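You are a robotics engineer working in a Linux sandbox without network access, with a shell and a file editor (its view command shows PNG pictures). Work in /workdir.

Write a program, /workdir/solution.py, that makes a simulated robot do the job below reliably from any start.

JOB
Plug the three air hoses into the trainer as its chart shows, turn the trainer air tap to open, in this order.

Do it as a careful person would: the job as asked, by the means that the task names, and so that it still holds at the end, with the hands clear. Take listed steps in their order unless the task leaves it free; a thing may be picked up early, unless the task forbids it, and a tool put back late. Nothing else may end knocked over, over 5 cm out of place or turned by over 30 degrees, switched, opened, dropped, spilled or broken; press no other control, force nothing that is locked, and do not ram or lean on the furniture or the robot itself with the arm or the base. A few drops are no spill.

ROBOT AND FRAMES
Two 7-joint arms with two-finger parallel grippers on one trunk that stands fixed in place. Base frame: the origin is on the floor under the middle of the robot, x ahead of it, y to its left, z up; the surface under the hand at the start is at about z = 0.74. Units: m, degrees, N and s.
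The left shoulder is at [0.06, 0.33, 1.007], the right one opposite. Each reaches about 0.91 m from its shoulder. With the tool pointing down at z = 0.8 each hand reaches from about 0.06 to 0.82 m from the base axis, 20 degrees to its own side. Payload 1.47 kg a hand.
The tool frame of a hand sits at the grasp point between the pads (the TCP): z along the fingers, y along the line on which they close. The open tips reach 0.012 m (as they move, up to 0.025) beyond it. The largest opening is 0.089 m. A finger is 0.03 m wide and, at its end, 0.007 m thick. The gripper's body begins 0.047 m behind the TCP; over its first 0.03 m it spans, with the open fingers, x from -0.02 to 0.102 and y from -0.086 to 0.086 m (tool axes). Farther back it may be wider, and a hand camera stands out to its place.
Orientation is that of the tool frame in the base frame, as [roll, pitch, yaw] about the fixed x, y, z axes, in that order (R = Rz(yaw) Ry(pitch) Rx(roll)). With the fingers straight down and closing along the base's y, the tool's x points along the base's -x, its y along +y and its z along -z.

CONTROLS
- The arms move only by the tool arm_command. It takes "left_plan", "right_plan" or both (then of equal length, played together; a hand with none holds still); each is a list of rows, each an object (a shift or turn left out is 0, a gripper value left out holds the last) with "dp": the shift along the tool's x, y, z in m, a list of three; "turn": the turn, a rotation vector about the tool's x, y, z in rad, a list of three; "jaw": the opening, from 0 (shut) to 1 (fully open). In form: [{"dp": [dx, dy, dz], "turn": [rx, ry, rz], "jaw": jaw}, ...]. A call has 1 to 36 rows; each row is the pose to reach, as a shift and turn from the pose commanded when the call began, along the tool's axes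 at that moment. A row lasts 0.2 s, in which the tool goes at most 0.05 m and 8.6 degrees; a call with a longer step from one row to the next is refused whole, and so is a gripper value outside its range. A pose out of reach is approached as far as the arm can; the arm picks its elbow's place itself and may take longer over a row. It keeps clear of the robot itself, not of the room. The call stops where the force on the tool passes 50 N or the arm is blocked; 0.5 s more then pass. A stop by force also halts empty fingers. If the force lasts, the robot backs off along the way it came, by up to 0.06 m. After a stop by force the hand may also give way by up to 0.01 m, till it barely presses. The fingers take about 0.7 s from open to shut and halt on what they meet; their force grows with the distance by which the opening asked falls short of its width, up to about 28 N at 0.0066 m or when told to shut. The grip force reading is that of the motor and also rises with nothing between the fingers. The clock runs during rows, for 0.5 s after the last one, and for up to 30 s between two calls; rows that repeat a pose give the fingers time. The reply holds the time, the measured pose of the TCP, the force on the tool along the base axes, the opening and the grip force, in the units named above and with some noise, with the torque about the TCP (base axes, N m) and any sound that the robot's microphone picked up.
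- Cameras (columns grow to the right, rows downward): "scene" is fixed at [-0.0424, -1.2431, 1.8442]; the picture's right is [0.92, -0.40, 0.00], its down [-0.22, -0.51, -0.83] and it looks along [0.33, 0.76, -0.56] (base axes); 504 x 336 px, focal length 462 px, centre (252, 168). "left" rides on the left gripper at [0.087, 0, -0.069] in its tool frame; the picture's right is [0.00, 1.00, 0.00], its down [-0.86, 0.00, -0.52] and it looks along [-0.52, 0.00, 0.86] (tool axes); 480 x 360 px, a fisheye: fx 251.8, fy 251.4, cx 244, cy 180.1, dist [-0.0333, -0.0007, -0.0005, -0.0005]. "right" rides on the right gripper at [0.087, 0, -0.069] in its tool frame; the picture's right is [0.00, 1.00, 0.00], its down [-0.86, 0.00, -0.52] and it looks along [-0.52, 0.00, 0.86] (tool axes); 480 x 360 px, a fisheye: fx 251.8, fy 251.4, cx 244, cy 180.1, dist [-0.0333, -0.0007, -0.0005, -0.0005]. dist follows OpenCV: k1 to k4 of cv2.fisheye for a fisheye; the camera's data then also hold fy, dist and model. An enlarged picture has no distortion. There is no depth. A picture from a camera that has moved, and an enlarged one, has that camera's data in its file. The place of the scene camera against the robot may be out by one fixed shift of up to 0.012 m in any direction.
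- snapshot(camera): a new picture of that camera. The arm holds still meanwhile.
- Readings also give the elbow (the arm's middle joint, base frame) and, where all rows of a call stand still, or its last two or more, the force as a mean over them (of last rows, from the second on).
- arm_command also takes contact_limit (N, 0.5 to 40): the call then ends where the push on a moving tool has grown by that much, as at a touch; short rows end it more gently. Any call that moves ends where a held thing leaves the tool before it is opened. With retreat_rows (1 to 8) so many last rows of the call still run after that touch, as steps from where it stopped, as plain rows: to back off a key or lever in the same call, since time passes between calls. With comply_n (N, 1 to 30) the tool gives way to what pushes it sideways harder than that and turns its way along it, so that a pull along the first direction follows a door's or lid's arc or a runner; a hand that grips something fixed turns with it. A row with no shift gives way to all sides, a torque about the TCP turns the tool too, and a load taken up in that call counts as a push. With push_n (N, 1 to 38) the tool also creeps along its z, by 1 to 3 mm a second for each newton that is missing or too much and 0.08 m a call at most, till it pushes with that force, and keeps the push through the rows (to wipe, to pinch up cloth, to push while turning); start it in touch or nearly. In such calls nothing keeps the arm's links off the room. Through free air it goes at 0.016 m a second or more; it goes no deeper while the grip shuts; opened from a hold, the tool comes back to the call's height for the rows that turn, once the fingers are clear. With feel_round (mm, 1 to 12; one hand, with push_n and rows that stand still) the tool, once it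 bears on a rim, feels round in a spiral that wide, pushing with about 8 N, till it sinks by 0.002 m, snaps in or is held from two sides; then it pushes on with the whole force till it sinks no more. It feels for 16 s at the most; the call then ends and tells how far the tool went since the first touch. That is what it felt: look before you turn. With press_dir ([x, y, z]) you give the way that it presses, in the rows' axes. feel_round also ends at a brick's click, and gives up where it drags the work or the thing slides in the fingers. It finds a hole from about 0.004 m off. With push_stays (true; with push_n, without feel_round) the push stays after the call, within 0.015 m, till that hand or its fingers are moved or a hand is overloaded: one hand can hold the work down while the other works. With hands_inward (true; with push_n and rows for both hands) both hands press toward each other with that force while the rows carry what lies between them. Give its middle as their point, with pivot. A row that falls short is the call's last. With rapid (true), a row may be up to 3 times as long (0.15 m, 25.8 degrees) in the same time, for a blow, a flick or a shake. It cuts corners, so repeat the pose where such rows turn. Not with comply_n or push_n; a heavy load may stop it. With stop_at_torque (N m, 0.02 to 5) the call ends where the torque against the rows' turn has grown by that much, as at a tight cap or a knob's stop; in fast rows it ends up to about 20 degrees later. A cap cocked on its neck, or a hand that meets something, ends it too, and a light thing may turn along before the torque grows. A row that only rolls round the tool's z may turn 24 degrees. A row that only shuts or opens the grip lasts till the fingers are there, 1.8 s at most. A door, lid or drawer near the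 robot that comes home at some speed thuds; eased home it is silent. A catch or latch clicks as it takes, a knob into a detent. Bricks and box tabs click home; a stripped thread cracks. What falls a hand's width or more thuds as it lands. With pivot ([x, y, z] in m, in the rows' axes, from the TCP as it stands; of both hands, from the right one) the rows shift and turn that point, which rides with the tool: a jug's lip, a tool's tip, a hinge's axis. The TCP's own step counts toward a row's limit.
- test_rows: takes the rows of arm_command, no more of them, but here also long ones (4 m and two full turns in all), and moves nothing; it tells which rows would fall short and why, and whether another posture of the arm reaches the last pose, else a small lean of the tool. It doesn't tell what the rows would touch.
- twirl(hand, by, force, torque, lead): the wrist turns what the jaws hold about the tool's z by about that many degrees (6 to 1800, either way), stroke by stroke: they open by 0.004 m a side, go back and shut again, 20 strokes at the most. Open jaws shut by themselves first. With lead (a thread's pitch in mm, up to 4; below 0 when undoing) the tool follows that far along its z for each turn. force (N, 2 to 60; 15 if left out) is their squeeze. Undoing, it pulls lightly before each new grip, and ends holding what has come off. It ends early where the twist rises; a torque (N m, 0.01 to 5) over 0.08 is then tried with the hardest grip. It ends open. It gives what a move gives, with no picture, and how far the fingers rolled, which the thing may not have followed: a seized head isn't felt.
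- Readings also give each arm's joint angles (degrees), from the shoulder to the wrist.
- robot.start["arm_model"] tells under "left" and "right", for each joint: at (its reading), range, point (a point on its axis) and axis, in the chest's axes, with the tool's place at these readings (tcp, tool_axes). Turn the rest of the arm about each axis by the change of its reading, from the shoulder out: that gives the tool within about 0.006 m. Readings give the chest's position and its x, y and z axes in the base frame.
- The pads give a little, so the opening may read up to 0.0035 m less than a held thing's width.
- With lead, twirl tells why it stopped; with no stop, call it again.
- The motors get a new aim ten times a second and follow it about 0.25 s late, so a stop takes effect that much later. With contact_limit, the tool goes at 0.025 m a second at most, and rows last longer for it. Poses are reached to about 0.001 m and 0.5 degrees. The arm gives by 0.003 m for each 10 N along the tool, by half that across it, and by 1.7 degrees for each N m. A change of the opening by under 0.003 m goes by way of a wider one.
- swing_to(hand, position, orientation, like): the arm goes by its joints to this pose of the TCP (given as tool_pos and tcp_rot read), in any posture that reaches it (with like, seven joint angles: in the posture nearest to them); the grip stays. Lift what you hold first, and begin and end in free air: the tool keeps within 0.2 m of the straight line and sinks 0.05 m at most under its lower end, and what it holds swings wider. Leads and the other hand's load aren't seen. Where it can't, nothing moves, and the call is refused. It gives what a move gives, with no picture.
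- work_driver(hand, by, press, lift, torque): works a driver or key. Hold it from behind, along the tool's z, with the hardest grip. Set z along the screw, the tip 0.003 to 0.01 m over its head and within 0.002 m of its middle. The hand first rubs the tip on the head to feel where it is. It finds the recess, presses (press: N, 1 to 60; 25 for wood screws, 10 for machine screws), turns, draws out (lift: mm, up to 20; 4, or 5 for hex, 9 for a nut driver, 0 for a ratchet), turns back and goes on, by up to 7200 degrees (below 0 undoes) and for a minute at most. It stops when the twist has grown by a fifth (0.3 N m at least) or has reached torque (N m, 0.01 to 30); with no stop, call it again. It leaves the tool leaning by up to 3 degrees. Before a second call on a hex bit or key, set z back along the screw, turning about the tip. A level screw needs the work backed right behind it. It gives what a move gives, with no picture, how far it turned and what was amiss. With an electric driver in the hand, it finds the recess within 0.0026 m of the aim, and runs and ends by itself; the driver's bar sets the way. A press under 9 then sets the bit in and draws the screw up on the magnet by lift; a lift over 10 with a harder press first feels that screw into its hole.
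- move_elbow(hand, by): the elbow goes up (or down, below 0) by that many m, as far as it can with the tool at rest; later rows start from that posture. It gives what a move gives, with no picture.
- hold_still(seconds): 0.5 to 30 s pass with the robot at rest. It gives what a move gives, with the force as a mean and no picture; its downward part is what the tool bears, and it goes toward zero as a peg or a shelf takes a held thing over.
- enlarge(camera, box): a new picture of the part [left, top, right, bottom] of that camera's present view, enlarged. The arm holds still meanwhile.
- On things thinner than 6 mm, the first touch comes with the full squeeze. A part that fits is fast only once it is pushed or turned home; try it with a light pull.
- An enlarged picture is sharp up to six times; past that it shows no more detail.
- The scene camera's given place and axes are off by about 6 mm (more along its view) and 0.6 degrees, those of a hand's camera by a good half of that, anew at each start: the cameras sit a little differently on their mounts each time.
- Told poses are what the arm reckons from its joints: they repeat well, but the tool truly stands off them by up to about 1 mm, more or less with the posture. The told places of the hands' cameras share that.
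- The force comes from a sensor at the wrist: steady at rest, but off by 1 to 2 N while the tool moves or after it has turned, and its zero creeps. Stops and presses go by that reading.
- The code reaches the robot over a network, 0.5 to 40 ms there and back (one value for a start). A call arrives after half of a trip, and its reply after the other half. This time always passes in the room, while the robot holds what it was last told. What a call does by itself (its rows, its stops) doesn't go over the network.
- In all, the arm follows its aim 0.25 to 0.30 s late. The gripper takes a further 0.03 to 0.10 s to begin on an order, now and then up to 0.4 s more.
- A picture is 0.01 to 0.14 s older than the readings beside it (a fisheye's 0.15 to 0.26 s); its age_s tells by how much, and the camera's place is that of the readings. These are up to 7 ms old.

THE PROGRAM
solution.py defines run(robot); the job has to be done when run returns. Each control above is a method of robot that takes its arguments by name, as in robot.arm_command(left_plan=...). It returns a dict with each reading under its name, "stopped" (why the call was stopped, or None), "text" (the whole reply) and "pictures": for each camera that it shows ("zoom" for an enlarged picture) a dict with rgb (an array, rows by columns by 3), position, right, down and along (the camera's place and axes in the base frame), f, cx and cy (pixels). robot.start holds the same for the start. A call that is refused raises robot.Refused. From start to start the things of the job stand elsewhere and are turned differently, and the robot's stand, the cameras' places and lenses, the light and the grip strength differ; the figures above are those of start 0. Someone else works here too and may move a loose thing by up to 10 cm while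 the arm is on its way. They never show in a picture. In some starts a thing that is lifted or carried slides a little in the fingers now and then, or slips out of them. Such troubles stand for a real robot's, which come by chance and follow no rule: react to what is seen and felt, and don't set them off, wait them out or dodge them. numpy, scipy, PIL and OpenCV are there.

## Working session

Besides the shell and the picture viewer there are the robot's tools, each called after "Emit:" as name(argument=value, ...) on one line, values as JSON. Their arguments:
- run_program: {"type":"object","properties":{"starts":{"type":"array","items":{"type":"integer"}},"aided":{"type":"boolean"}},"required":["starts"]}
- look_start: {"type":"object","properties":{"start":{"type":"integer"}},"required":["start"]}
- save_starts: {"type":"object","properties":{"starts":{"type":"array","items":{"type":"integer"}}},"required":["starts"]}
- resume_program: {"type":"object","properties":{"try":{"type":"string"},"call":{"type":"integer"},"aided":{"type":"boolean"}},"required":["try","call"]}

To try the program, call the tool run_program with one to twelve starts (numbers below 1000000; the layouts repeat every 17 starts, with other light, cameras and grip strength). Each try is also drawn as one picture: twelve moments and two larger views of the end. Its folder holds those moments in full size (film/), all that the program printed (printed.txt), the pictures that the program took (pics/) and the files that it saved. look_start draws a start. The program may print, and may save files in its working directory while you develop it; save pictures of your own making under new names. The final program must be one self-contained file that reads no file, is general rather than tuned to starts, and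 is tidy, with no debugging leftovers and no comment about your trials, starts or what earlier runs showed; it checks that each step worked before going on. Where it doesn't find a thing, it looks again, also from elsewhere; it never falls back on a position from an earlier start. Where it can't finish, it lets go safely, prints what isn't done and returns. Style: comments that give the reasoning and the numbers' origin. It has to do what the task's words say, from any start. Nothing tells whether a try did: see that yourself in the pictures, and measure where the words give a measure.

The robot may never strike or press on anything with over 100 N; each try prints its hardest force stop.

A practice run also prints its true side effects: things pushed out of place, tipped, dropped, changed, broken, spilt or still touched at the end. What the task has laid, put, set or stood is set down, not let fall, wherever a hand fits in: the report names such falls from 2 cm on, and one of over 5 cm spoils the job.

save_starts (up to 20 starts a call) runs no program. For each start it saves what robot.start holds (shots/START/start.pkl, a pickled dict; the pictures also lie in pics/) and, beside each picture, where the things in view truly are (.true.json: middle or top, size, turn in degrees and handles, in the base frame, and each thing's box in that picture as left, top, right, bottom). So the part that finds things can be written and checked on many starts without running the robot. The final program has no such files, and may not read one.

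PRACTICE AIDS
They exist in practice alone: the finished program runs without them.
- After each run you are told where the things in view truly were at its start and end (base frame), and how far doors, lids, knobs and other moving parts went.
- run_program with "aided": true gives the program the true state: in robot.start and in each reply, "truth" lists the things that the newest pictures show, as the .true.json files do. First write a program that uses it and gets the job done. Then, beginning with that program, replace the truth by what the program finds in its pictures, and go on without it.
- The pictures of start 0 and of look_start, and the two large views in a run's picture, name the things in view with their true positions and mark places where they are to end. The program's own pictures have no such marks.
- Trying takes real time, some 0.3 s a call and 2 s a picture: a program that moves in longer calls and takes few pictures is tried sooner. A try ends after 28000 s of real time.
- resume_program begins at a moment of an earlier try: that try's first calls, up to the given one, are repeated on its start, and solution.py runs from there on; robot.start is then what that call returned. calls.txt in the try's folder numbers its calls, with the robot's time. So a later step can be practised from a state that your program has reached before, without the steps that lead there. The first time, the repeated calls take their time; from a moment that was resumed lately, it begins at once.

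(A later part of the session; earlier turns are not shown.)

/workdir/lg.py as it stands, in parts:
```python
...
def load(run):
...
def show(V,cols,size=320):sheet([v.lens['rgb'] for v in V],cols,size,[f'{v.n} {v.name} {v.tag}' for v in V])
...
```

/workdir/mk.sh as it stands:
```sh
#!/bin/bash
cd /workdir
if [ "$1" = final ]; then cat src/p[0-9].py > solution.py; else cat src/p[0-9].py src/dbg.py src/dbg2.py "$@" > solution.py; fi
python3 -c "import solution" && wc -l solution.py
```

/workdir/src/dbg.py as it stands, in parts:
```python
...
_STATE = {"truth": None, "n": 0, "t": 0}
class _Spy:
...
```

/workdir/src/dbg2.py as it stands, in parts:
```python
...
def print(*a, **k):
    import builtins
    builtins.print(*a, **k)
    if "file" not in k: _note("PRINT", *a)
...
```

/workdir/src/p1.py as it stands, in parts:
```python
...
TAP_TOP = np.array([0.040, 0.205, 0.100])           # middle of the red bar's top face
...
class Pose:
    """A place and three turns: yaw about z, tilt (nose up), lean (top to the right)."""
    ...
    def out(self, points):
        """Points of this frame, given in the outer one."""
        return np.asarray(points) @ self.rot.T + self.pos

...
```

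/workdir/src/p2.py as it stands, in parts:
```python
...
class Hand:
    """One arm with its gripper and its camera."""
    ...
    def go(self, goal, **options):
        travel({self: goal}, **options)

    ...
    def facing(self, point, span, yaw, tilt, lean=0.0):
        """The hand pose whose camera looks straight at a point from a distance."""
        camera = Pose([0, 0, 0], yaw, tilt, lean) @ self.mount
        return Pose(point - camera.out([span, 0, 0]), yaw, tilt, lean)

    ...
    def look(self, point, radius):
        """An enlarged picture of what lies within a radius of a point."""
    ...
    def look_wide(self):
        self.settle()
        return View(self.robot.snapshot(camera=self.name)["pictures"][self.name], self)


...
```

View /workdir/runs/009_start0/film.png

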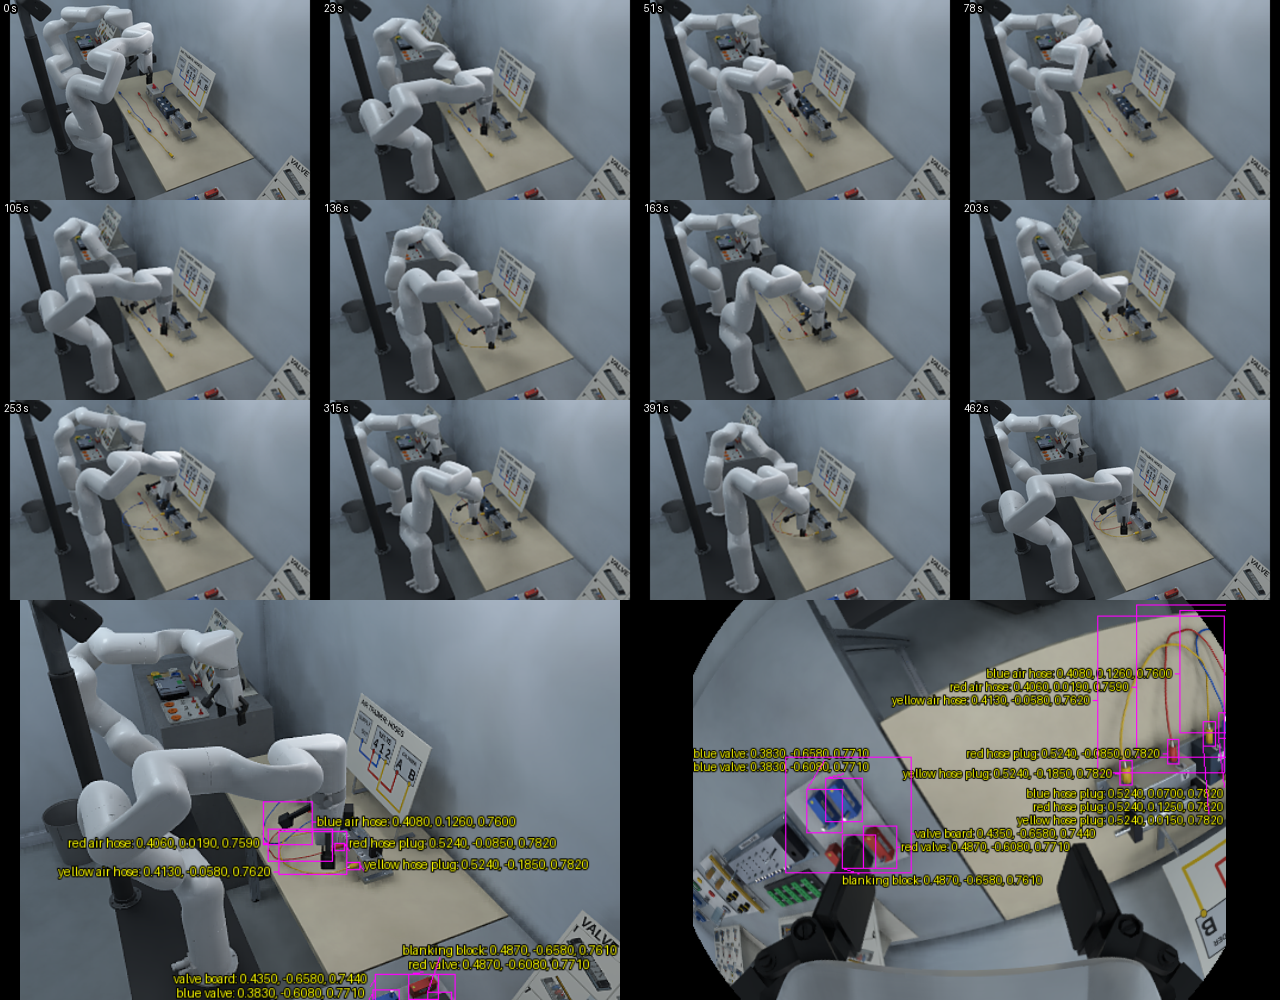

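```bash
cd /workdir && cut -c1-260 runs/009_start0/notes.txt
```

```text
33 44.2 calibrated left [-90.4, 1.5, 95.6, -0.2, -58.8, 0.1] [535.3, 70.3, 740.7, -0.1, 0.0, 0.0] 2.4
56 73.5 calibrated right [-89.0, -0.4, 100.5, -0.1, -58.6, 0.3] [535.6, 69.9, 740.3, 0.1, 0.0, 0.0] 2.5
69 89.2 survey [] {'red': [[-58.0, -225.0, -88.0], [-49.0, 287.0, 86.0]], 'yellow': [[-188.0, 108.0, 98.0], [-103.0, -385.0, -78.0]], 'blue': [[-174.0, 360.0, 92.0], [-134.0, -149.0, -84.0]]} 1.8
69 89.2 NEXT yellow 0.8
74 99.6   fit 1 yellow {} [348.0, 179.4, 748.5, 99.5, -0.1, -3.3] 0.87 err [-0.  -1.4  1.6] true tilt 90
74 99.6   grip yellow at [-187.  110.    8.] (np.float64(0.0), (0, 0), 0.0238, 'tip', np.float64(2.9))
79 106.6   fit 2 yellow {} [347.8, 179.4, 748.7, 99.3, -0.4, -2.8] 0.94 err [-0.2 -1.4  1.7] true tilt 90
79 106.6   grip yellow at [-188.  110.    8.] (np.float64(0.0), (0, 0), 0.0238, 'tip', np.float64(3.1))
84 112.7   fit 1 yellow {'held': True} [22.8, 0.4, 4.4, -0.5, -0.8, 0.0] 0.96 err [-0.8 -0.8  1.3] true tilt 90
87 116.8   fit 1 yellow {} [432.4, -313.4, 748.7, -80.3, -0.6, -0.8] 0.94 err [0.4 0.4 1.8] true tilt 90
87 116.8   grip yellow at [-104. -383.    8.] (np.float64(0.0), (0, 0), 0.0238, 'tip', np.float64(3.5))
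92 123.6   fit 2 yellow {} [432.3, -313.4, 748.0, -80.2, -0.0, 0.6] 0.93 err [0.2 0.4 1. ] true tilt 90
92 123.6   grip yellow at [-104. -383.    8.] (np.float64(0.0), (0, 0), 0.0238, 'tip', np.float64(2.7))
97 129.6   fit 1 yellow {'held': True} [21.7, 0.4, 5.1, 0.3, -0.2, 0.7] 0.98 err [0.4 0.7 0.2] true tilt 90
103 138.1   fit 1 yellow {'held': True} [23.2, 0.5, 4.7, -0.1, 2.7, -0.1] 1.0 err [-0.8  1.3  0.5] true tilt 93
103 138.1   ring [0.  0.5 0.6]
105 144.0   drive {'push_n': 18} [('left', [16.8, 0.7, 1.7, 0.3, -4.0, 1.5], [-1.3, -0.2, -0.3])] stopped in row 12 (left hand): it sank and bears again, or is held fro snap ['the left tool went since the first touch: [0.0076, -0.0006, 0.0014]']
106 145.5   drive {'contact_limit': 5} [('left', [10.0, -0.0, 0.9, 0.0, 0.4, -0.1], [0.0, 0.1, -0.3])] stopped in row 5 (left hand): the force on the tool changed by as much None []
107 147.0 INSERTED yellow 3
114 157.4   fit 1 yellow {'held': True} [22.6, 0.3, 4.5, -0.1, 0.5, 1.0] 0.94 err [0.6 0.5 0. ] true tilt 90
114 157.4   ring [0.  0.5 0.1]
116 163.1   drive {'push_n': 18} [('right', [17.2, -0.2, 0.2, 0.1, -2.9, -0.1], [-2.0, -0.7, -0.6])] stopped in row 12 (right hand): it sank and bears again, or is held fr snap ['the right tool went since the first touch: [0.0074, -0.0001, 0.0011]']
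117 164.4   drive {'contact_limit': 5} [('right', [10.0, 0.0, 0.4, -0.0, 0.2, 0.1], [-0.2, 0.0, -0.1])] stopped in row 4 (right hand): the force on the tool changed by as muc None []
118 165.9 INSERTED yellow 5
129 176.5 survey [3, 5] {'red': [[-59.0, -224.0, -88.0], [-49.0, 287.0, 86.0]], 'yellow': [], 'blue': [[-174.0, 360.0, 92.0], [-133.0, -138.0, -82.0]]} 1.8
129 176.5 NEXT blue 0.3
134 186.3   fit 1 blue {} [360.9, 428.9, 748.5, 94.6, -0.2, -3.0] 0.87 err [-0.1 -1.1  1.6] true tilt 90
134 186.3   grip blue at [-174.  359.    8.] (np.float64(0.0), (0, 0), 0.0238, 'tip', np.float64(2.9))
139 192.9   fit 2 blue {} [360.6, 428.9, 748.8, 94.5, -0.4, -4.9] 0.82 err [-0.5 -1.1  1.9] true tilt 90
139 192.9   grip blue at [-175.  359.    8.] (np.float64(0.0), (0, 0), 0.0238, 'tip', np.float64(3.2))
144 199.2   fit 1 blue {'held': True} [22.2, 0.5, 4.7, -0.5, -0.4, -0.7] 0.92 err [-0.8 -1.3  1.9] true tilt 90
147 203.3   fit 1 blue {} [402.2, -69.6, 748.2, -85.2, -0.3, -2.9] 0.86 err [0.2 0.3 1.3] true tilt 90
147 203.3   grip blue at [-134. -139.    8.] (np.float64(0.0), (0, 0), 0.0238, 'tip', np.float64(3.0))
152 210.2   fit 2 blue {} [402.4, -69.6, 748.0, -85.3, 0.2, -4.6] 0.92 err [0.5 0.3 0.9] true tilt 90
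152 210.2   grip blue at [-133. -139.    8.] (np.float64(0.0), (0, 0), 0.0238, 'tip', np.float64(2.6))
157 216.5   fit 1 blue {'held': True} [21.5, 0.4, 5.3, 0.4, -0.3, -0.1] 0.85 err [0.2 0.5 0.9] true tilt 90
163 224.8   fit 1 blue {'held': True} [22.5, 0.5, 5.5, -0.7, 11.7, 3.2] 0.93 err [-1.3  0.6  1.6] true tilt 102
163 224.8 PRINT Looking again: the blue plug has slid in the fingers.
164 226.2   SPOT [-68.0, 159.8, 7.4, -0.4, -0.0, 0.0]
167 230.8   drive {'contact_limit': 4} [('left', [0.0, -0.1, 5.6, -0.2, -0.0, 0.2], [-0.3, -0.2, 1.2])] stopped in row 10 (left hand): the force on the tool changed by as muc None []
169 233.5   SPOT [-85.9, -140.9, 7.4, -29.8, -0.0, 0.0]
188 256.9 survey [3, 5] {'red': [[-59.0, -224.0, -88.0], [-50.0, 287.0, 86.0]], 'yellow': [], 'blue': [[-65.0, 160.0, 0.0], [-85.0, -147.0, -30.0]]} 1.9
188 256.9 NEXT blue 0.3
193 266.4   fit 1 blue {} [469.3, 232.2, 748.7, 3.8, -0.2, -1.8] 0.86 err [-0.7 -0.6  1.7] true tilt 90
193 266.4   grip blue at [-66. 162.   8.] (np.float64(0.0), (0, 0), 0.0238, 'tip', np.float64(3.1))
198 273.4   fit 2 blue {} [469.2, 232.8, 748.7, 3.6, -0.3, -4.4] 0.61 err [-0.8  0.1  1.8] true tilt 90
198 273.4   grip blue at [-66. 163.   8.] (np.float64(0.0), (0, 0), 0.0238, 'tip', np.float64(3.1))
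203 279.6   fit 1 blue {'held': True} [21.7, 0.3, 5.0, -1.0, -0.4, -1.0] 0.92 err [-1.8  0.9  1.1] true tilt 90
206 283.9   fit 1 blue {} [449.8, -71.9, 748.3, -29.7, -0.6, -5.2] 0.89 err [-0.6  0.1  1.4] true tilt 90
206 283.9   grip blue at [ -86. -142.    8.] (np.float64(0.0), (0, 0), 0.0238, 'tip', np.float64(3.1))
211 290.4   fit 2 blue {} [450.0, -71.6, 747.9, -29.8, 0.1, -1.1] 0.94 err [-0.4  0.4  0.9] true tilt 90
211 290.4   grip blue at [ -86. -141.    8.] (np.float64(0.0), (0, 0), 0.0238, 'tip', np.float64(2.5))
216 296.8   fit 1 blue {'held': True} [21.5, 0.3, 5.6, 0.1, -0.4, -0.0] 0.98 err [-0.5  0.6  1.2] true tilt 90
222 302.9   fit 1 blue {'held': True} [22.5, 0.4, 4.5, -0.7, 0.3, -0.9] 0.88 err [-0.8  0.3  0.4] true tilt 90
222 302.9   ring [0.  0.1 0.3]
224 308.8   drive {'push_n': 18} [('left', [16.7, -0.2, 1.2, 0.1, -3.2, 0.5], [-1.2, 0.6, -0.6])] stopped in row 12 (left hand): it sank and bears again, or is held fro snap ['the left tool went since the first touch: [0.0072, -0.0002, 0.0014]']
225 310.1   drive {'contact_limit': 5} [('left', [9.9, -0.2, 0.5, 0.0, 0.1, -0.0], [-0.7, 0.3, 0.0])] stopped in row 4 (left hand): the force on the tool changed by as much None []
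226 311.7 INSERTED blue 0
232 320.2   fit 1 blue {'held': True} [22.1, 0.3, 5.2, 0.0, 0.2, -0.2] 0.94 err [-0.6  0.2  0.7] true tilt 90
232 320.2   ring [0.  0.3 0.3]
234 325.3   drive {'push_n': 18} [('right', [16.6, 0.3, 1.4, -0.6, -2.7, -0.4], [-1.5, 0.0, -0.6])] stopped in row 12 (right hand): it sank and bears again, or is held fr snap ['the right tool went since the first touch: [0.0102, 0.0003, 0.0013]']
235 326.8   drive {'contact_limit': 5} [('right', [10.0, 0.1, 0.5, -0.0, 0.1, 0.0], [0.1, -0.2, 0.1])] stopped in row 5 (right hand): the force on the tool changed by as muc None []
236 328.3 INSERTED blue 2
247 340.1 survey [3, 5, 0, 2] {'red': [[-59.0, -224.0, -88.0], [-49.0, 287.0, 86.0]], 'yellow': [], 'blue': []} 1.6
247 340.1 NEXT red 0.1
252 349.7   fit 1 red {} [485.7, 356.7, 748.6, 88.8, -0.4, 0.6] 0.87 err [ 0.4 -1.3  1.7] true tilt 90
252 349.7   grip red at [-50. 287.   8.] (np.float64(1.3), (0, -10), 0.0238, 'tip', np.float64(4.5))
257 356.7   fit 2 red {} [485.0, 357.6, 748.4, 88.8, -0.1, 7.8] 0.88 err [-0.2 -0.4  1.4] true tilt 90
257 356.7   grip red at [-50. 288.   8.] (np.float64(1.3), (0, -10), 0.0238, 'tip', np.float64(4.5))
262 362.9   fit 1 red {'held': True} [21.9, 0.5, 3.6, -0.3, -0.0, 6.8] 0.93 err [-0.6 -0.4  0.4] true tilt 90
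265 367.2   fit 1 red {} [476.9, -143.4, 748.3, -90.9, -0.8, -4.3] 0.89 err [0.1 0.5 1.4] true tilt 90
265 367.2   grip red at [ -59. -213.    8.] (np.float64(1.2), (0, 5), 0.0238, 'tip', np.float64(6.8))
270 374.5   fit 2 red {} [477.1, -143.4, 747.8, -90.9, 0.3, 0.4] 0.94 err [0.3 0.6 0.7] true tilt 90
270 374.5   grip red at [ -59. -213.    7.] (np.float64(1.4), (0, 10), 0.0238, 'tip', np.float64(4.5))
275 380.6   fit 1 red {'held': True} [21.8, 0.4, 3.7, 0.1, -0.4, -8.3] 0.77 err [-0.2  0.9  0.3] true tilt 90
281 389.4   fit 1 red {'held': True} [22.4, 0.6, 3.2, -0.1, 0.5, 5.0] 0.83 err [-0.9  1.   0.4] true tilt 90
281 389.4   ring [-0.   0.3  0.3]
283 394.3   drive {'push_n': 18} [('left', [16.3, -0.1, 1.2, -0.2, -2.4, 0.4], [0.6, -0.3, -1.3])] stopped in row 12 (left hand): it sank and bears again, or is held fro snap ['the left tool went since the first touch: [0.01, 0.0, 0.0008]']
284 395.7   drive {'contact_limit': 5} [('left', [10.0, 0.1, 0.4, 0.0, 0.3, -0.0], [-0.2, -0.1, -0.2])] stopped in row 4 (left hand): the force on the tool changed by as much None []
285 397.2 INSERTED red 1
291 405.8   fit 1 red {'held': True} [22.4, 0.3, 3.2, -0.1, 0.1, -7.5] 0.98 err [0.2 0.2 0.2] true tilt 90
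291 405.8   ring [-0.   0.3 -0.2]
293 411.2   drive {'push_n': 18} [('right', [16.3, -0.0, 0.9, -0.0, -3.0, -0.9], [-2.2, -1.3, -0.8])] stopped in row 12 (right hand): it sank and bears again, or is held fr snap ['the right tool went since the first touch: [0.0077, 0.0004, 0.0007]']
294 412.5   drive {'contact_limit': 5} [('right', [10.0, -0.1, 0.4, -0.0, 0.2, 0.0], [-0.3, 0.0, 0.2])] stopped in row 4 (right hand): the force on the tool changed by as muc None []
295 414.1 INSERTED red 4
307 426.5 survey [1, 4, 3, 5, 0, 2] {'red': [], 'yellow': [], 'blue': []} 1.6
312 435.6 tap [40.1, 204.5, 100.0, -90.0, -0.0, 0.0]
322 455.8 tap [39.6, 204.9, 100.0, 179.7, -0.0, 0.0]
```

```bash
cd /workdir && tail -22 runs/009_start0/calls.txt | cut -c1-200; tail -9 runs/009_start0/moves.txt | cut -c1-260; cat > src/x2.py <<'E'
def run(robot):
    robot=_Spy(robot);T=Pose([0.536,0.07,0.74]);h=Hand(robot,'left')
    p=T.out([0,0.2,0.05]);h.go(h.facing(p,0.25,10,25),opening=0.089);h.look(p,0.07)
    r=robot.hold_still(seconds=20);print(r['text'][-200:]);h.look(p,0.07);h.look_wide()
    p=T.out(TAP_TOP);h.go(h.facing(p,0.22,0,-15));h.look(p,0.06);h.look_wide()
    print([t for t in _STATE['truth'] if 'hose' not in t['name']])
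E
./mk.sh src/x2.py
```

```text
305 425.4 s enlarge
306 426.5 s hold_still
307 426.5 s enlarge
308 430.2 s arm_command
309 431.9 s arm_command
310 434.5 s arm_command
311 435.6 s hold_still
312 435.6 s enlarge
313 438.2 s arm_command
314 440.3 s arm_command
315 442.1 s arm_command
316 446.9 s arm_command
317 449.8 s arm_command
318 451.8 s arm_command
319 452.9 s arm_command
320 454.7 s arm_command
321 455.8 s hold_still
322 455.8 s enlarge
323 456.9 s hold_still
324 458.0 s hold_still
325 460.9 s arm_command
326 461.9 s arm_command
314 440.3 arm_c left 8 {'contact_limit': 5} [0.5754, 0.2746, 0.857] [-179.6, 0.1, -90.0] F [0.1, 0.3, -0.4] T [-0.05, 0.02, 0.0] w 0.0283 0.1 q [14.6, 16.6, -8.9, 115.3, 3.2, 48.0, -86.0] ["left joints allow a turn about the tool's z of: [90.0, -300.0]"]
315 442.1 arm_c left 4 {} [0.5759, 0.2746, 0.8571] [-179.5, 0.1, -89.9] F [2.6, -0.3, -0.5] T [0.02, 0.01, 0.04] w 0.0089 28.0 q [14.6, 16.6, -8.9, 115.2, 3.2, 47.9, -85.9] ["left joints allow a turn about the tool's z of: [90.0, -300.0]"]
316 446.9 arm_c left 21 {'stop_at_torque': 1.0} [0.5756, 0.275, 0.8571] [180.0, 0.0, -148.5] F [-3.4, 0.4, 0.9] T [0.31, -0.27, 0.37] w 0.0091 28.0 q [6.3, 16.7, -0.2, 114.8, 0.1, 48.5, -142.5] ["left joints allow a turn about the tool's z of: [30.0, -350.0]"]
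317 449.8 arm_c left 12 {'stop_at_torque': 1.0} [0.5753, 0.2751, 0.8572] [180.0, -0.1, 179.9] F [-4.6, 1.8, 2.0] T [0.14, -0.37, 0.82] w 0.0091 27.6 q [2.0, 16.8, 4.4, 114.7, -1.7, 48.7, -172.8] ["left joints allow a turn about the tool's z of: [0.0, -360.0]"]
318 451.8 arm_c left 4 {} [0.5753, 0.2751, 0.8572] [179.9, -0.1, 179.7] F [0.4, -0.2, 0.0] T [0.05, 0.06, 0.01] w 0.0281 0.1 q [2.0, 16.8, 4.4, 114.7, -1.8, 48.7, -173.0] ["left joints allow a turn about the tool's z of: [0.0, -360.0]"]
319 452.9 arm_c left 3 {} [0.576, 0.274, 0.9056] [-179.6, -0.1, 178.6] F [0.2, 0.0, 0.2] T [0.01, 0.03, 0.01] w 0.0281 0.1 q [1.3, 12.9, 5.1, 111.3, -0.8, 55.9, -174.7] ["left joints allow a turn about the tool's z of: [0.0, -360.0]"]
320 454.7 arm_c left 6 {} [0.6417, 0.2981, 0.9348] [179.9, -14.9, -160.0] F [-0.1, 0.3, 0.0] T [-0.03, -0.01, 0.0] w 0.0888 0.1 q [-0.5, 36.7, 2.3, 69.1, 3.9, 88.2, -159.2] ["left joints allow a turn about the tool's z of: [20.0, -360.0]"]
325 460.9 arm_c left 11 {} [0.3496, 0.3797, 1.0452] [-180.0, 0.2, -155.1] F [0.0, 0.1, 0.0] T [-0.01, 0.01, 0.0] w 0.0888 0.0 q [-5.9, -36.8, -2.9, 136.5, -1.8, 80.2, -163.0] ["left joints allow a turn about the tool's z of: [100.0, -360.0]"]
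326 461.9 arm_c right 2 {} [0.3504, -0.3798, 1.0451] [179.9, 0.0, 155.0] F [0.4, 0.7, 0.1] T [-0.1, 0.06, 0.01] w 0.0888 0.2 q [10.5, -38.1, -14.8, 136.1, -9.1, 81.1, -154.8] ["right joints allow a turn about the tool's z of: [360.0, -100.0]"]
1108 solution.py
```

Emit:
resume_program(try="009_start0", call=326, aided=true)

```text
start 0: the program ran to its end; ended at 493 s after 16 calls; force stops 0; side effects: none; picture: runs/010_start0/film.png
truly, at the start (base frame, m): blue air hose middle [0.383, 0.18, 0.743]; blue hose plug middle [0.362, 0.418, 0.747], turned 5.0 degrees; blue hose plug middle [0.401, -0.058, 0.747], turned 5.0 degrees; red air hose middle [0.483, 0.107, 0.743]; red hose plug middle [0.485, 0.346, 0.747], turned -1.0 degrees; red hose plug middle [0.477, -0.132, 0.747], turned -1.0 degrees; yellow air hose middle [0.391, -0.066, 0.743]; yellow hose plug middle [0.35, 0.169, 0.747], turned 10.0 degrees; yellow hose plug middle [0.43, -0.302, 0.747], turned 10.0 degrees; trainer air tap middle [0.576, 0.275, 0.828], turned to -0.0 degrees (shut 0.0, open 90.0)
truly, at the end (base frame, m): blue air hose middle [0.408, 0.126, 0.76]; blue hose plug middle [0.524, 0.238, 0.782], turned -89.0 degrees; blue hose plug middle [0.524, 0.07, 0.782], turned 90.0 degrees; red air hose middle [0.406, 0.019, 0.759]; red hose plug middle [0.524, 0.125, 0.782], turned -90.0 degrees; red hose plug middle [0.524, -0.085, 0.782], turned 91.0 degrees; yellow air hose middle [0.413, -0.058, 0.762]; yellow hose plug middle [0.524, 0.015, 0.782], turned -90.0 degrees; yellow hose plug middle [0.524, -0.185, 0.782], turned 90.0 degrees; trainer air tap middle [0.576, 0.275, 0.828], turned to 90.0 degrees (shut 0.0, open 90.0); gauge needle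 middle [0.531, 0.29, 0.783], turned to 243.0 degrees (shut 0.0, open 243.0); blue valve middle [0.383, -0.608, 0.771], turned -90.0 degrees; red valve middle [0.487, -0.608, 0.771], turned -90.0 degrees; blue valve middle [0.383, -0.658, 0.771], turned -90.0 degrees; valve board middle [0.435, -0.658, 0.744], turned -90.0 degrees; blanking block middle [0.487, -0.658, 0.761], turned -90.0 degrees
truly, parts that move: trainer air tap turns from 0 (shut) to 90 (open) degrees: -0 at the start, -0 to 90 on the way, 90 at the end; gauge needle turns from 0 (shut) to 243 (open) degrees: 243 at the start, 243 to 243 on the way, 243 at the end
int angles: [10.5, -38.1, -14.8, 136.1, -9.1, 81.1, -154.8]
right_elbow: [-0.0758, -0.369, 1.2691]
chest position: [0.0001, 0.0, 1.0071]
chest axes: [[1.0, 0.0, 0.0], [0.0, 1.0, 0.0], [0.0, 0.0, 1.0]]
[{'name': 'trainer air tap', 'centre': [0.576, 0.275, 0.828], 'handles': [[0.576, 0.275, 0.834]], 'moves': 'turns', 'axis': [0.0, 0.0, -1.0], 'pivot': [0.576, 0.275, 0.816], 'now': 90.0, 'shut_open': [0.0, 90.0]}, {'name': 'gauge needle', 'centre': [0.531, 0.29, 0.783], 'moves': 'turns', 'axis': [1.0, 0.0, 0.0], 'pivot': [0.531, 0.295, 0.786], 'now': 243.0, 'shut_open': [0.0, 243.0]}, {'name': 'blue valve', 'centre': [0.383, -0.608, 0.771], 'size': [0.022, 0.064, 0.046], 'yaw': -90.0, 'tilt': 0, 'foot_top_z': [0.748, 0.794]}, {'name': 'red valve', 'centre': [0.487, -0.608, 0.771], 'size': [0.022, 0.064, 0.046], 'yaw': -90.0, 'tilt': 0, 'foot_top_z': [0.748, 0.794]}, {'name': 'blue valve', 'centre': [0.383, -0.658, 0.771], 'size': [0.022, 0.064, 0.046], 'yaw': -90.0, 'tilt': 0, 'foot_top_z': [0.748, 0.794]}, {'name': 'valve board', 'centre': [0.435, -0.658, 0.744], 'size': [0.156, 0.214, 0.008], 'yaw': -90.0, 'tilt': 0, 'foot_top_z': [0.74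, 0.748]}, {'name': 'blanking block', 'centre': [0.487, -0.658, 0.761], 'size': [0.022, 0.064, 0.026], 'yaw': -90.0, 'tilt': 0, 'foot_top_z': [0.748, 0.774]}]
```

```bash
cd /workdir && python3 -c "
from lg import *
show(load('010_start0')[2:],4,400)"; cut -c1-230 runs/009_start12/notes.txt | grep -v -E "ring|INSERTED" | sed -e 's/np.float64//g' | awk '/NEXT blue/{f=1} f' | head -70
```

```text
189 273.7 NEXT blue 0.1
194 283.7   fit 1 blue {} [570.7, 423.9, 748.6, 88.6, -0.8, 0.7] 0.9 err [ 0.5 -1.1  1.7] true tilt 90
194 283.7   grip blue at [-15. 405.   9.] ((0.0), (0, 0), 0.0238, 'tip', (3.3))
199 290.6   fit 2 blue {} [570.7, 423.9, 748.2, 88.6, 0.0, 1.3] 0.95 err [ 0.4 -1.1  1.2] true tilt 90
199 290.6   grip blue at [-15. 405.   9.] ((0.0), (0, 0), 0.0238, 'tip', (2.7))
204 296.5   fit 1 blue {'held': True} [21.6, -0.2, 5.3, -0.8, -0.4, -0.6] 0.88 err [ 0.8 -1.4  0.6] true tilt 90
207 301.1   fit 1 blue {} [557.7, -75.7, 747.3, -91.3, -0.1, 1.1] 0.86 err [-1.   1.3  0.4] true tilt 90
207 301.1   grip blue at [-28. -95.   8.] ((6.1), (0.032, 0), 0.0238, 'tip', (5.2))
212 308.3   fit 2 blue {} [557.8, -75.6, 746.3, -91.2, -1.3, 0.8] 0.66 err [-1.   1.4 -0.4] true tilt 90
212 308.3   grip blue at [-28. -95.   7.] ((6.2), (0.032, 0), 0.0238, 'tip', (5.2))
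217 314.7   fit 1 blue {'held': True} [-13.1, -1.5, -0.2, -0.1, 1.9, 4.8] 0.31 err [-2.   4.3 -3.5] true tilt 90
217 314.7 PRINT Looking again: the right hand doesn't hold the blue plug properly.
218 316.2   SPOT [-79.3, 372.0, 7.4, 88.2, -0.0, 0.0]
221 321.0   drive {'contact_limit': 4} [('left', [0.1, 0.4, 1.4, -0.2, -0.1, -0.1], [0.2, 0.2, 0.4])] stopped in row 6 (left hand): the force on the tool changed by as much None []
223 323.6   SPOT [-80.5, -27.0, 7.4, -91.3, -0.0, 0.0]
242 347.9 survey [1, 4, 3, 5] {'red': [], 'yellow': [], 'blue': [[-103.0, 396.0, 126.0], [-86.0, -48.0, -108.0]]} 1.6
242 347.9 NEXT blue 0.1
247 358.8   fit 1 blue {} [483.1, 413.7, 748.4, 130.0, -0.3, 2.1] 0.86 err [ 1.8 -1.5  1.4] true tilt 90
247 358.8   grip blue at [-103.  394.    9.] ((0.0), (0, 0), 0.0238, 'tip', (2.9))
252 365.9   fit 2 blue {} [483.1, 413.7, 748.4, 130.0, -0.3, 0.5] 0.93 err [ 1.8 -1.5  1.4] true tilt 90
252 365.9   grip blue at [-103.  394.    9.] ((0.0), (0, 0), 0.0238, 'tip', (2.9))
257 371.8   fit 1 blue {'held': True} [22.0, -0.1, 5.4, -0.2, -0.5, 1.0] 0.9 err [ 1.6 -0.7  0.7] true tilt 90
260 376.8   fit 1 blue {} [498.3, -24.2, 747.1, -110.4, 0.2, -2.4] 0.74 err [-0.6  1.   0.1] true tilt 90
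260 376.8   grip blue at [-87. -44.   8.] ((8.0), (0, 0), 0.0238, 'tip', (2.7))
265 383.7   fit 2 blue {} [498.4, -24.2, 746.6, -110.4, 0.6, 0.0] 0.81 err [-0.4  1.  -0.5] true tilt 90
265 383.7   grip blue at [-87. -44.   7.] ((8.0), (0, 0), 0.0238, 'tip', (2.4))
267 386.7   drive {'contact_limit': 4} [('right', [0.2, 2.3, 11.4, -0.0, 0.1, 0.5], [1.0, -0.9, 2.5])] stopped in row 5 (right hand): the force on the tool changed by as muc None []
271 390.6 PRINT Looking again: the right hand doesn't hold the blue plug properly.
272 391.7   SPOT [-104.2, 391.8, 7.4, 130.2, -0.0, 0.0]
275 395.8   drive {'contact_limit': 4} [('left', [-0.2, -0.1, 1.5, -0.3, 0.1, -0.1], [0.0, 0.0, 0.6])] stopped in row 6 (left hand): the force on the tool changed by as much None []
293 419.2 survey [1, 4, 3, 5] {'red': [], 'yellow': [], 'blue': [[-105.0, 394.0, 126.0], [-97.0, -45.0, -114.0]]} 1.9
293 419.2 NEXT blue 0.1
298 430.5   fit 1 blue {} [481.2, 411.7, 748.5, 130.2, -0.2, 0.4] 0.86 err [ 2.  -1.5  1.5] true tilt 90
298 430.5   grip blue at [-104.  392.    9.] ((0.0), (0, 0), 0.0238, 'tip', (3.0))
303 437.4   fit 2 blue {} [481.3, 411.7, 748.5, 130.3, -0.1, -0.5] 0.93 err [ 2.  -1.5  1.5] true tilt 90
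303 437.4   grip blue at [-104.  392.    9.] ((0.0), (0, 0), 0.0238, 'tip', (3.0))
308 443.4   fit 1 blue {'held': True} [21.7, -0.1, 4.9, -0.1, -0.5, -0.5] 0.92 err [ 1.6 -1.1  1.6] true tilt 90
311 448.5   fit 1 blue {} [488.5, -20.8, 747.0, -116.1, 0.5, 0.3] 0.78 err [-0.2  1.  -0.1] true tilt 90
311 448.5   grip blue at [-97. -40.   8.] ((8.5), (-0.006, 0), 0.0238, 'tip', (2.5))
316 455.4   fit 2 blue {} [488.6, -20.8, 746.7, -116.1, 0.5, 0.4] 0.85 err [-0.1  1.  -0.4] true tilt 90
316 455.4   grip blue at [-97. -40.   7.] ((8.5), (-0.006, 0), 0.0238, 'tip', (2.4))
318 458.6   drive {'contact_limit': 4} [('right', [-0.9, 1.7, 8.8, 0.1, -0.0, 0.6], [1.7, -1.0, 1.9])] stopped in row 7 (right hand): the force on the tool changed by as muc None []
322 462.2 PRINT Looking again: the right hand doesn't hold the blue plug properly.
323 463.4   SPOT [-104.1, 391.8, 7.4, 130.0, -0.0, 0.0]
326 467.4   drive {'contact_limit': 4} [('left', [0.0, -0.3, 1.6, 0.1, -0.0, -0.0], [0.0, 0.4, 0.4])] stopped in row 6 (left hand): the force on the tool changed by as much None []
345 492.1 survey [1, 4, 3, 5] {'red': [], 'yellow': [], 'blue': [[-105.0, 394.0, 126.0], [-102.0, -41.0, -118.0]]} 1.9
345 492.1 NEXT blue 0.1
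350 503.2   fit 1 blue {} [481.7, 412.0, 748.3, 130.2, -0.1, -0.8] 0.88 err [ 1.5 -1.2  1.3] true tilt 90
350 503.2   grip blue at [-104.  393.    9.] ((0.0), (0, 0), 0.0238, 'tip', (2.8))
355 510.6   fit 2 blue {} [481.7, 411.9, 748.2, 130.3, 0.0, -0.6] 0.93 err [ 1.5 -1.2  1.2] true tilt 90
355 510.6   grip blue at [-104.  393.    9.] ((0.0), (0, 0), 0.0238, 'tip', (2.7))
360 516.5   fit 1 blue {'held': True} [22.2, -0.1, 4.8, -0.1, -0.5, 0.1] 0.92 err [ 1.6 -1.3  1.4] true tilt 90
363 521.8   fit 1 blue {} [484.1, -16.1, 747.2, -122.2, 0.1, 0.4] 0.75 err [0.5 2.1 0.2] true tilt 90
363 521.8   grip blue at [-101.  -35.    8.] ((8.5), (0, -5), 0.0238, 'tip', (2.8))
368 529.4   fit 2 blue {} [484.1, -16.1, 747.1, -122.3, 0.3, 1.8] 0.85 err [ 0.5  2.  -0. ] true tilt 90
368 529.4   grip blue at [-101.  -36.    8.] ((8.5), (0, -5), 0.0238, 'tip', (2.8))
370 532.7   drive {'contact_limit': 4} [('right', [-0.2, 2.1, 4.5, 0.2, -0.1, 0.4], [1.2, -0.9, 1.5])] stopped in row 7 (right hand): the force on the tool changed by as muc None []
374 536.4   fit 1 blue {'held': True} [22.2, -0.5, 0.2, 0.1, 0.2, 4.7] 1.0 err [-0.1  1.2 -0.9] true tilt 90
374 536.4   SPOT [-151.7, -38.7, 7.4, -122.0, -0.0, 0.0]
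382 546.9   fit 1 blue {} [433.7, -18.8, 747.2, -121.5, -0.1, 2.1] 0.86 err [-0.1  1.4  0.2] true tilt 90
382 546.9   grip blue at [-152.  -38.    8.] ((0.5), (0, -5), 0.0238, 'tip', (2.9))
387 555.2   fit 2 blue {} [433.6, -18.8, 747.1, -121.4, 0.1, -0.3] 0.94 err [-0.2  1.5  0. ] true tilt 90
387 555.2   grip blue at [-152.  -38.    8.] ((0.5), (0, -5), 0.0238, 'tip', (2.8))
392 561.3   fit 1 blue {'held': True} [22.2, -0.8, 4.1, -0.1, 0.2, 5.0] 0.88 err [ 0.1  1.7 -0.1] true tilt 90
398 570.8   fit 1 blue {'held': True} [22.9, -0.0, 4.3, 0.2, 0.1, 0.2] 0.78 err [-0.2 -0.4  0.6] true tilt 90
400 576.6   drive {'push_n': 18} [('left', [17.1, 0.4, 1.3, -0.5, -2.3, 0.1], [4.7, 1.7, -7.6])] stopped in row 12 (left hand): it sank and bears again, or is held fro snap ['the left tool went since the first touch: [0.007, 0.000
401 578.2   drive {'contact_limit': 5} [('left', [9.9, 0.1, 0.4, 0.0, -0.0, -0.0], [-0.1, 0.4, 0.0])] stopped in row 5 (left hand): the force on the tool changed by as much None []
408 588.7   fit 1 blue {'held': True} [21.9, -0.8, 4.4, -0.2, -0.0, 4.7] 0.94 err [-2.  -0.1  0. ] true tilt 90
410 593.7   drive {'push_n': 18} [('right', [15.6, 0.5, 2.0, -0.0, -2.4, -0.5], [-1.4, -0.8, -1.4])] stopped in row 12 (right hand): it sank and bears again, or is held fr snap ['the right tool went since the first touch: [0.0102,
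411 595.2   drive {'contact_limit': 5} [('right', [10.0, 0.1, 0.4, -0.0, 0.3, 0.1], [-0.2, 0.0, 0.0])] stopped in row 5 (right hand): the force on the tool changed by as muc None []
```

View /workdir/v/a.png

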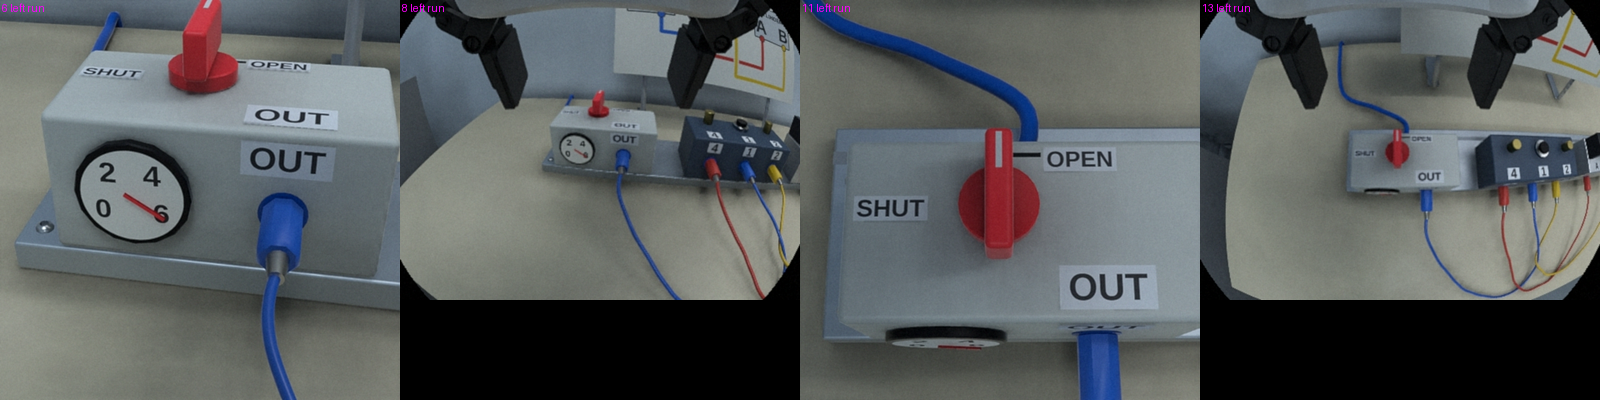

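```bash
cd /workdir && python3 -c "
from lg import *
V=load('009_start12');show([v for v in V if v.n in (185,187,207,212,217,240,260,265,311,363,382,387)],4,400)"; grep -E "survey|NEXT" runs/009_start12/notes.txt | head -4
```

```text
69 91.6 survey [] {'red': [[-98.0, -214.0, -94.0], [-43.0, 285.0, 80.0]], 'yellow': [[-152.0, 155.0, 94.0], [-100.0, -348.0, -82.0]], 'blue': [[-26.0, -95.0, -88.0], [-14.0, 407.0, 86.0]]} 1.7
69 91.6 NEXT yellow 1.0
129 179.8 survey [3, 5] {'red': [[-98.0, -214.0, -94.0], [-43.0, 285.0, 80.0]], 'yellow': [], 'blue': [[-14.0, 407.0, 86.0], [-26.0, -95.0, -90.0]]} 1.8
129 179.8 NEXT red 0.3
```

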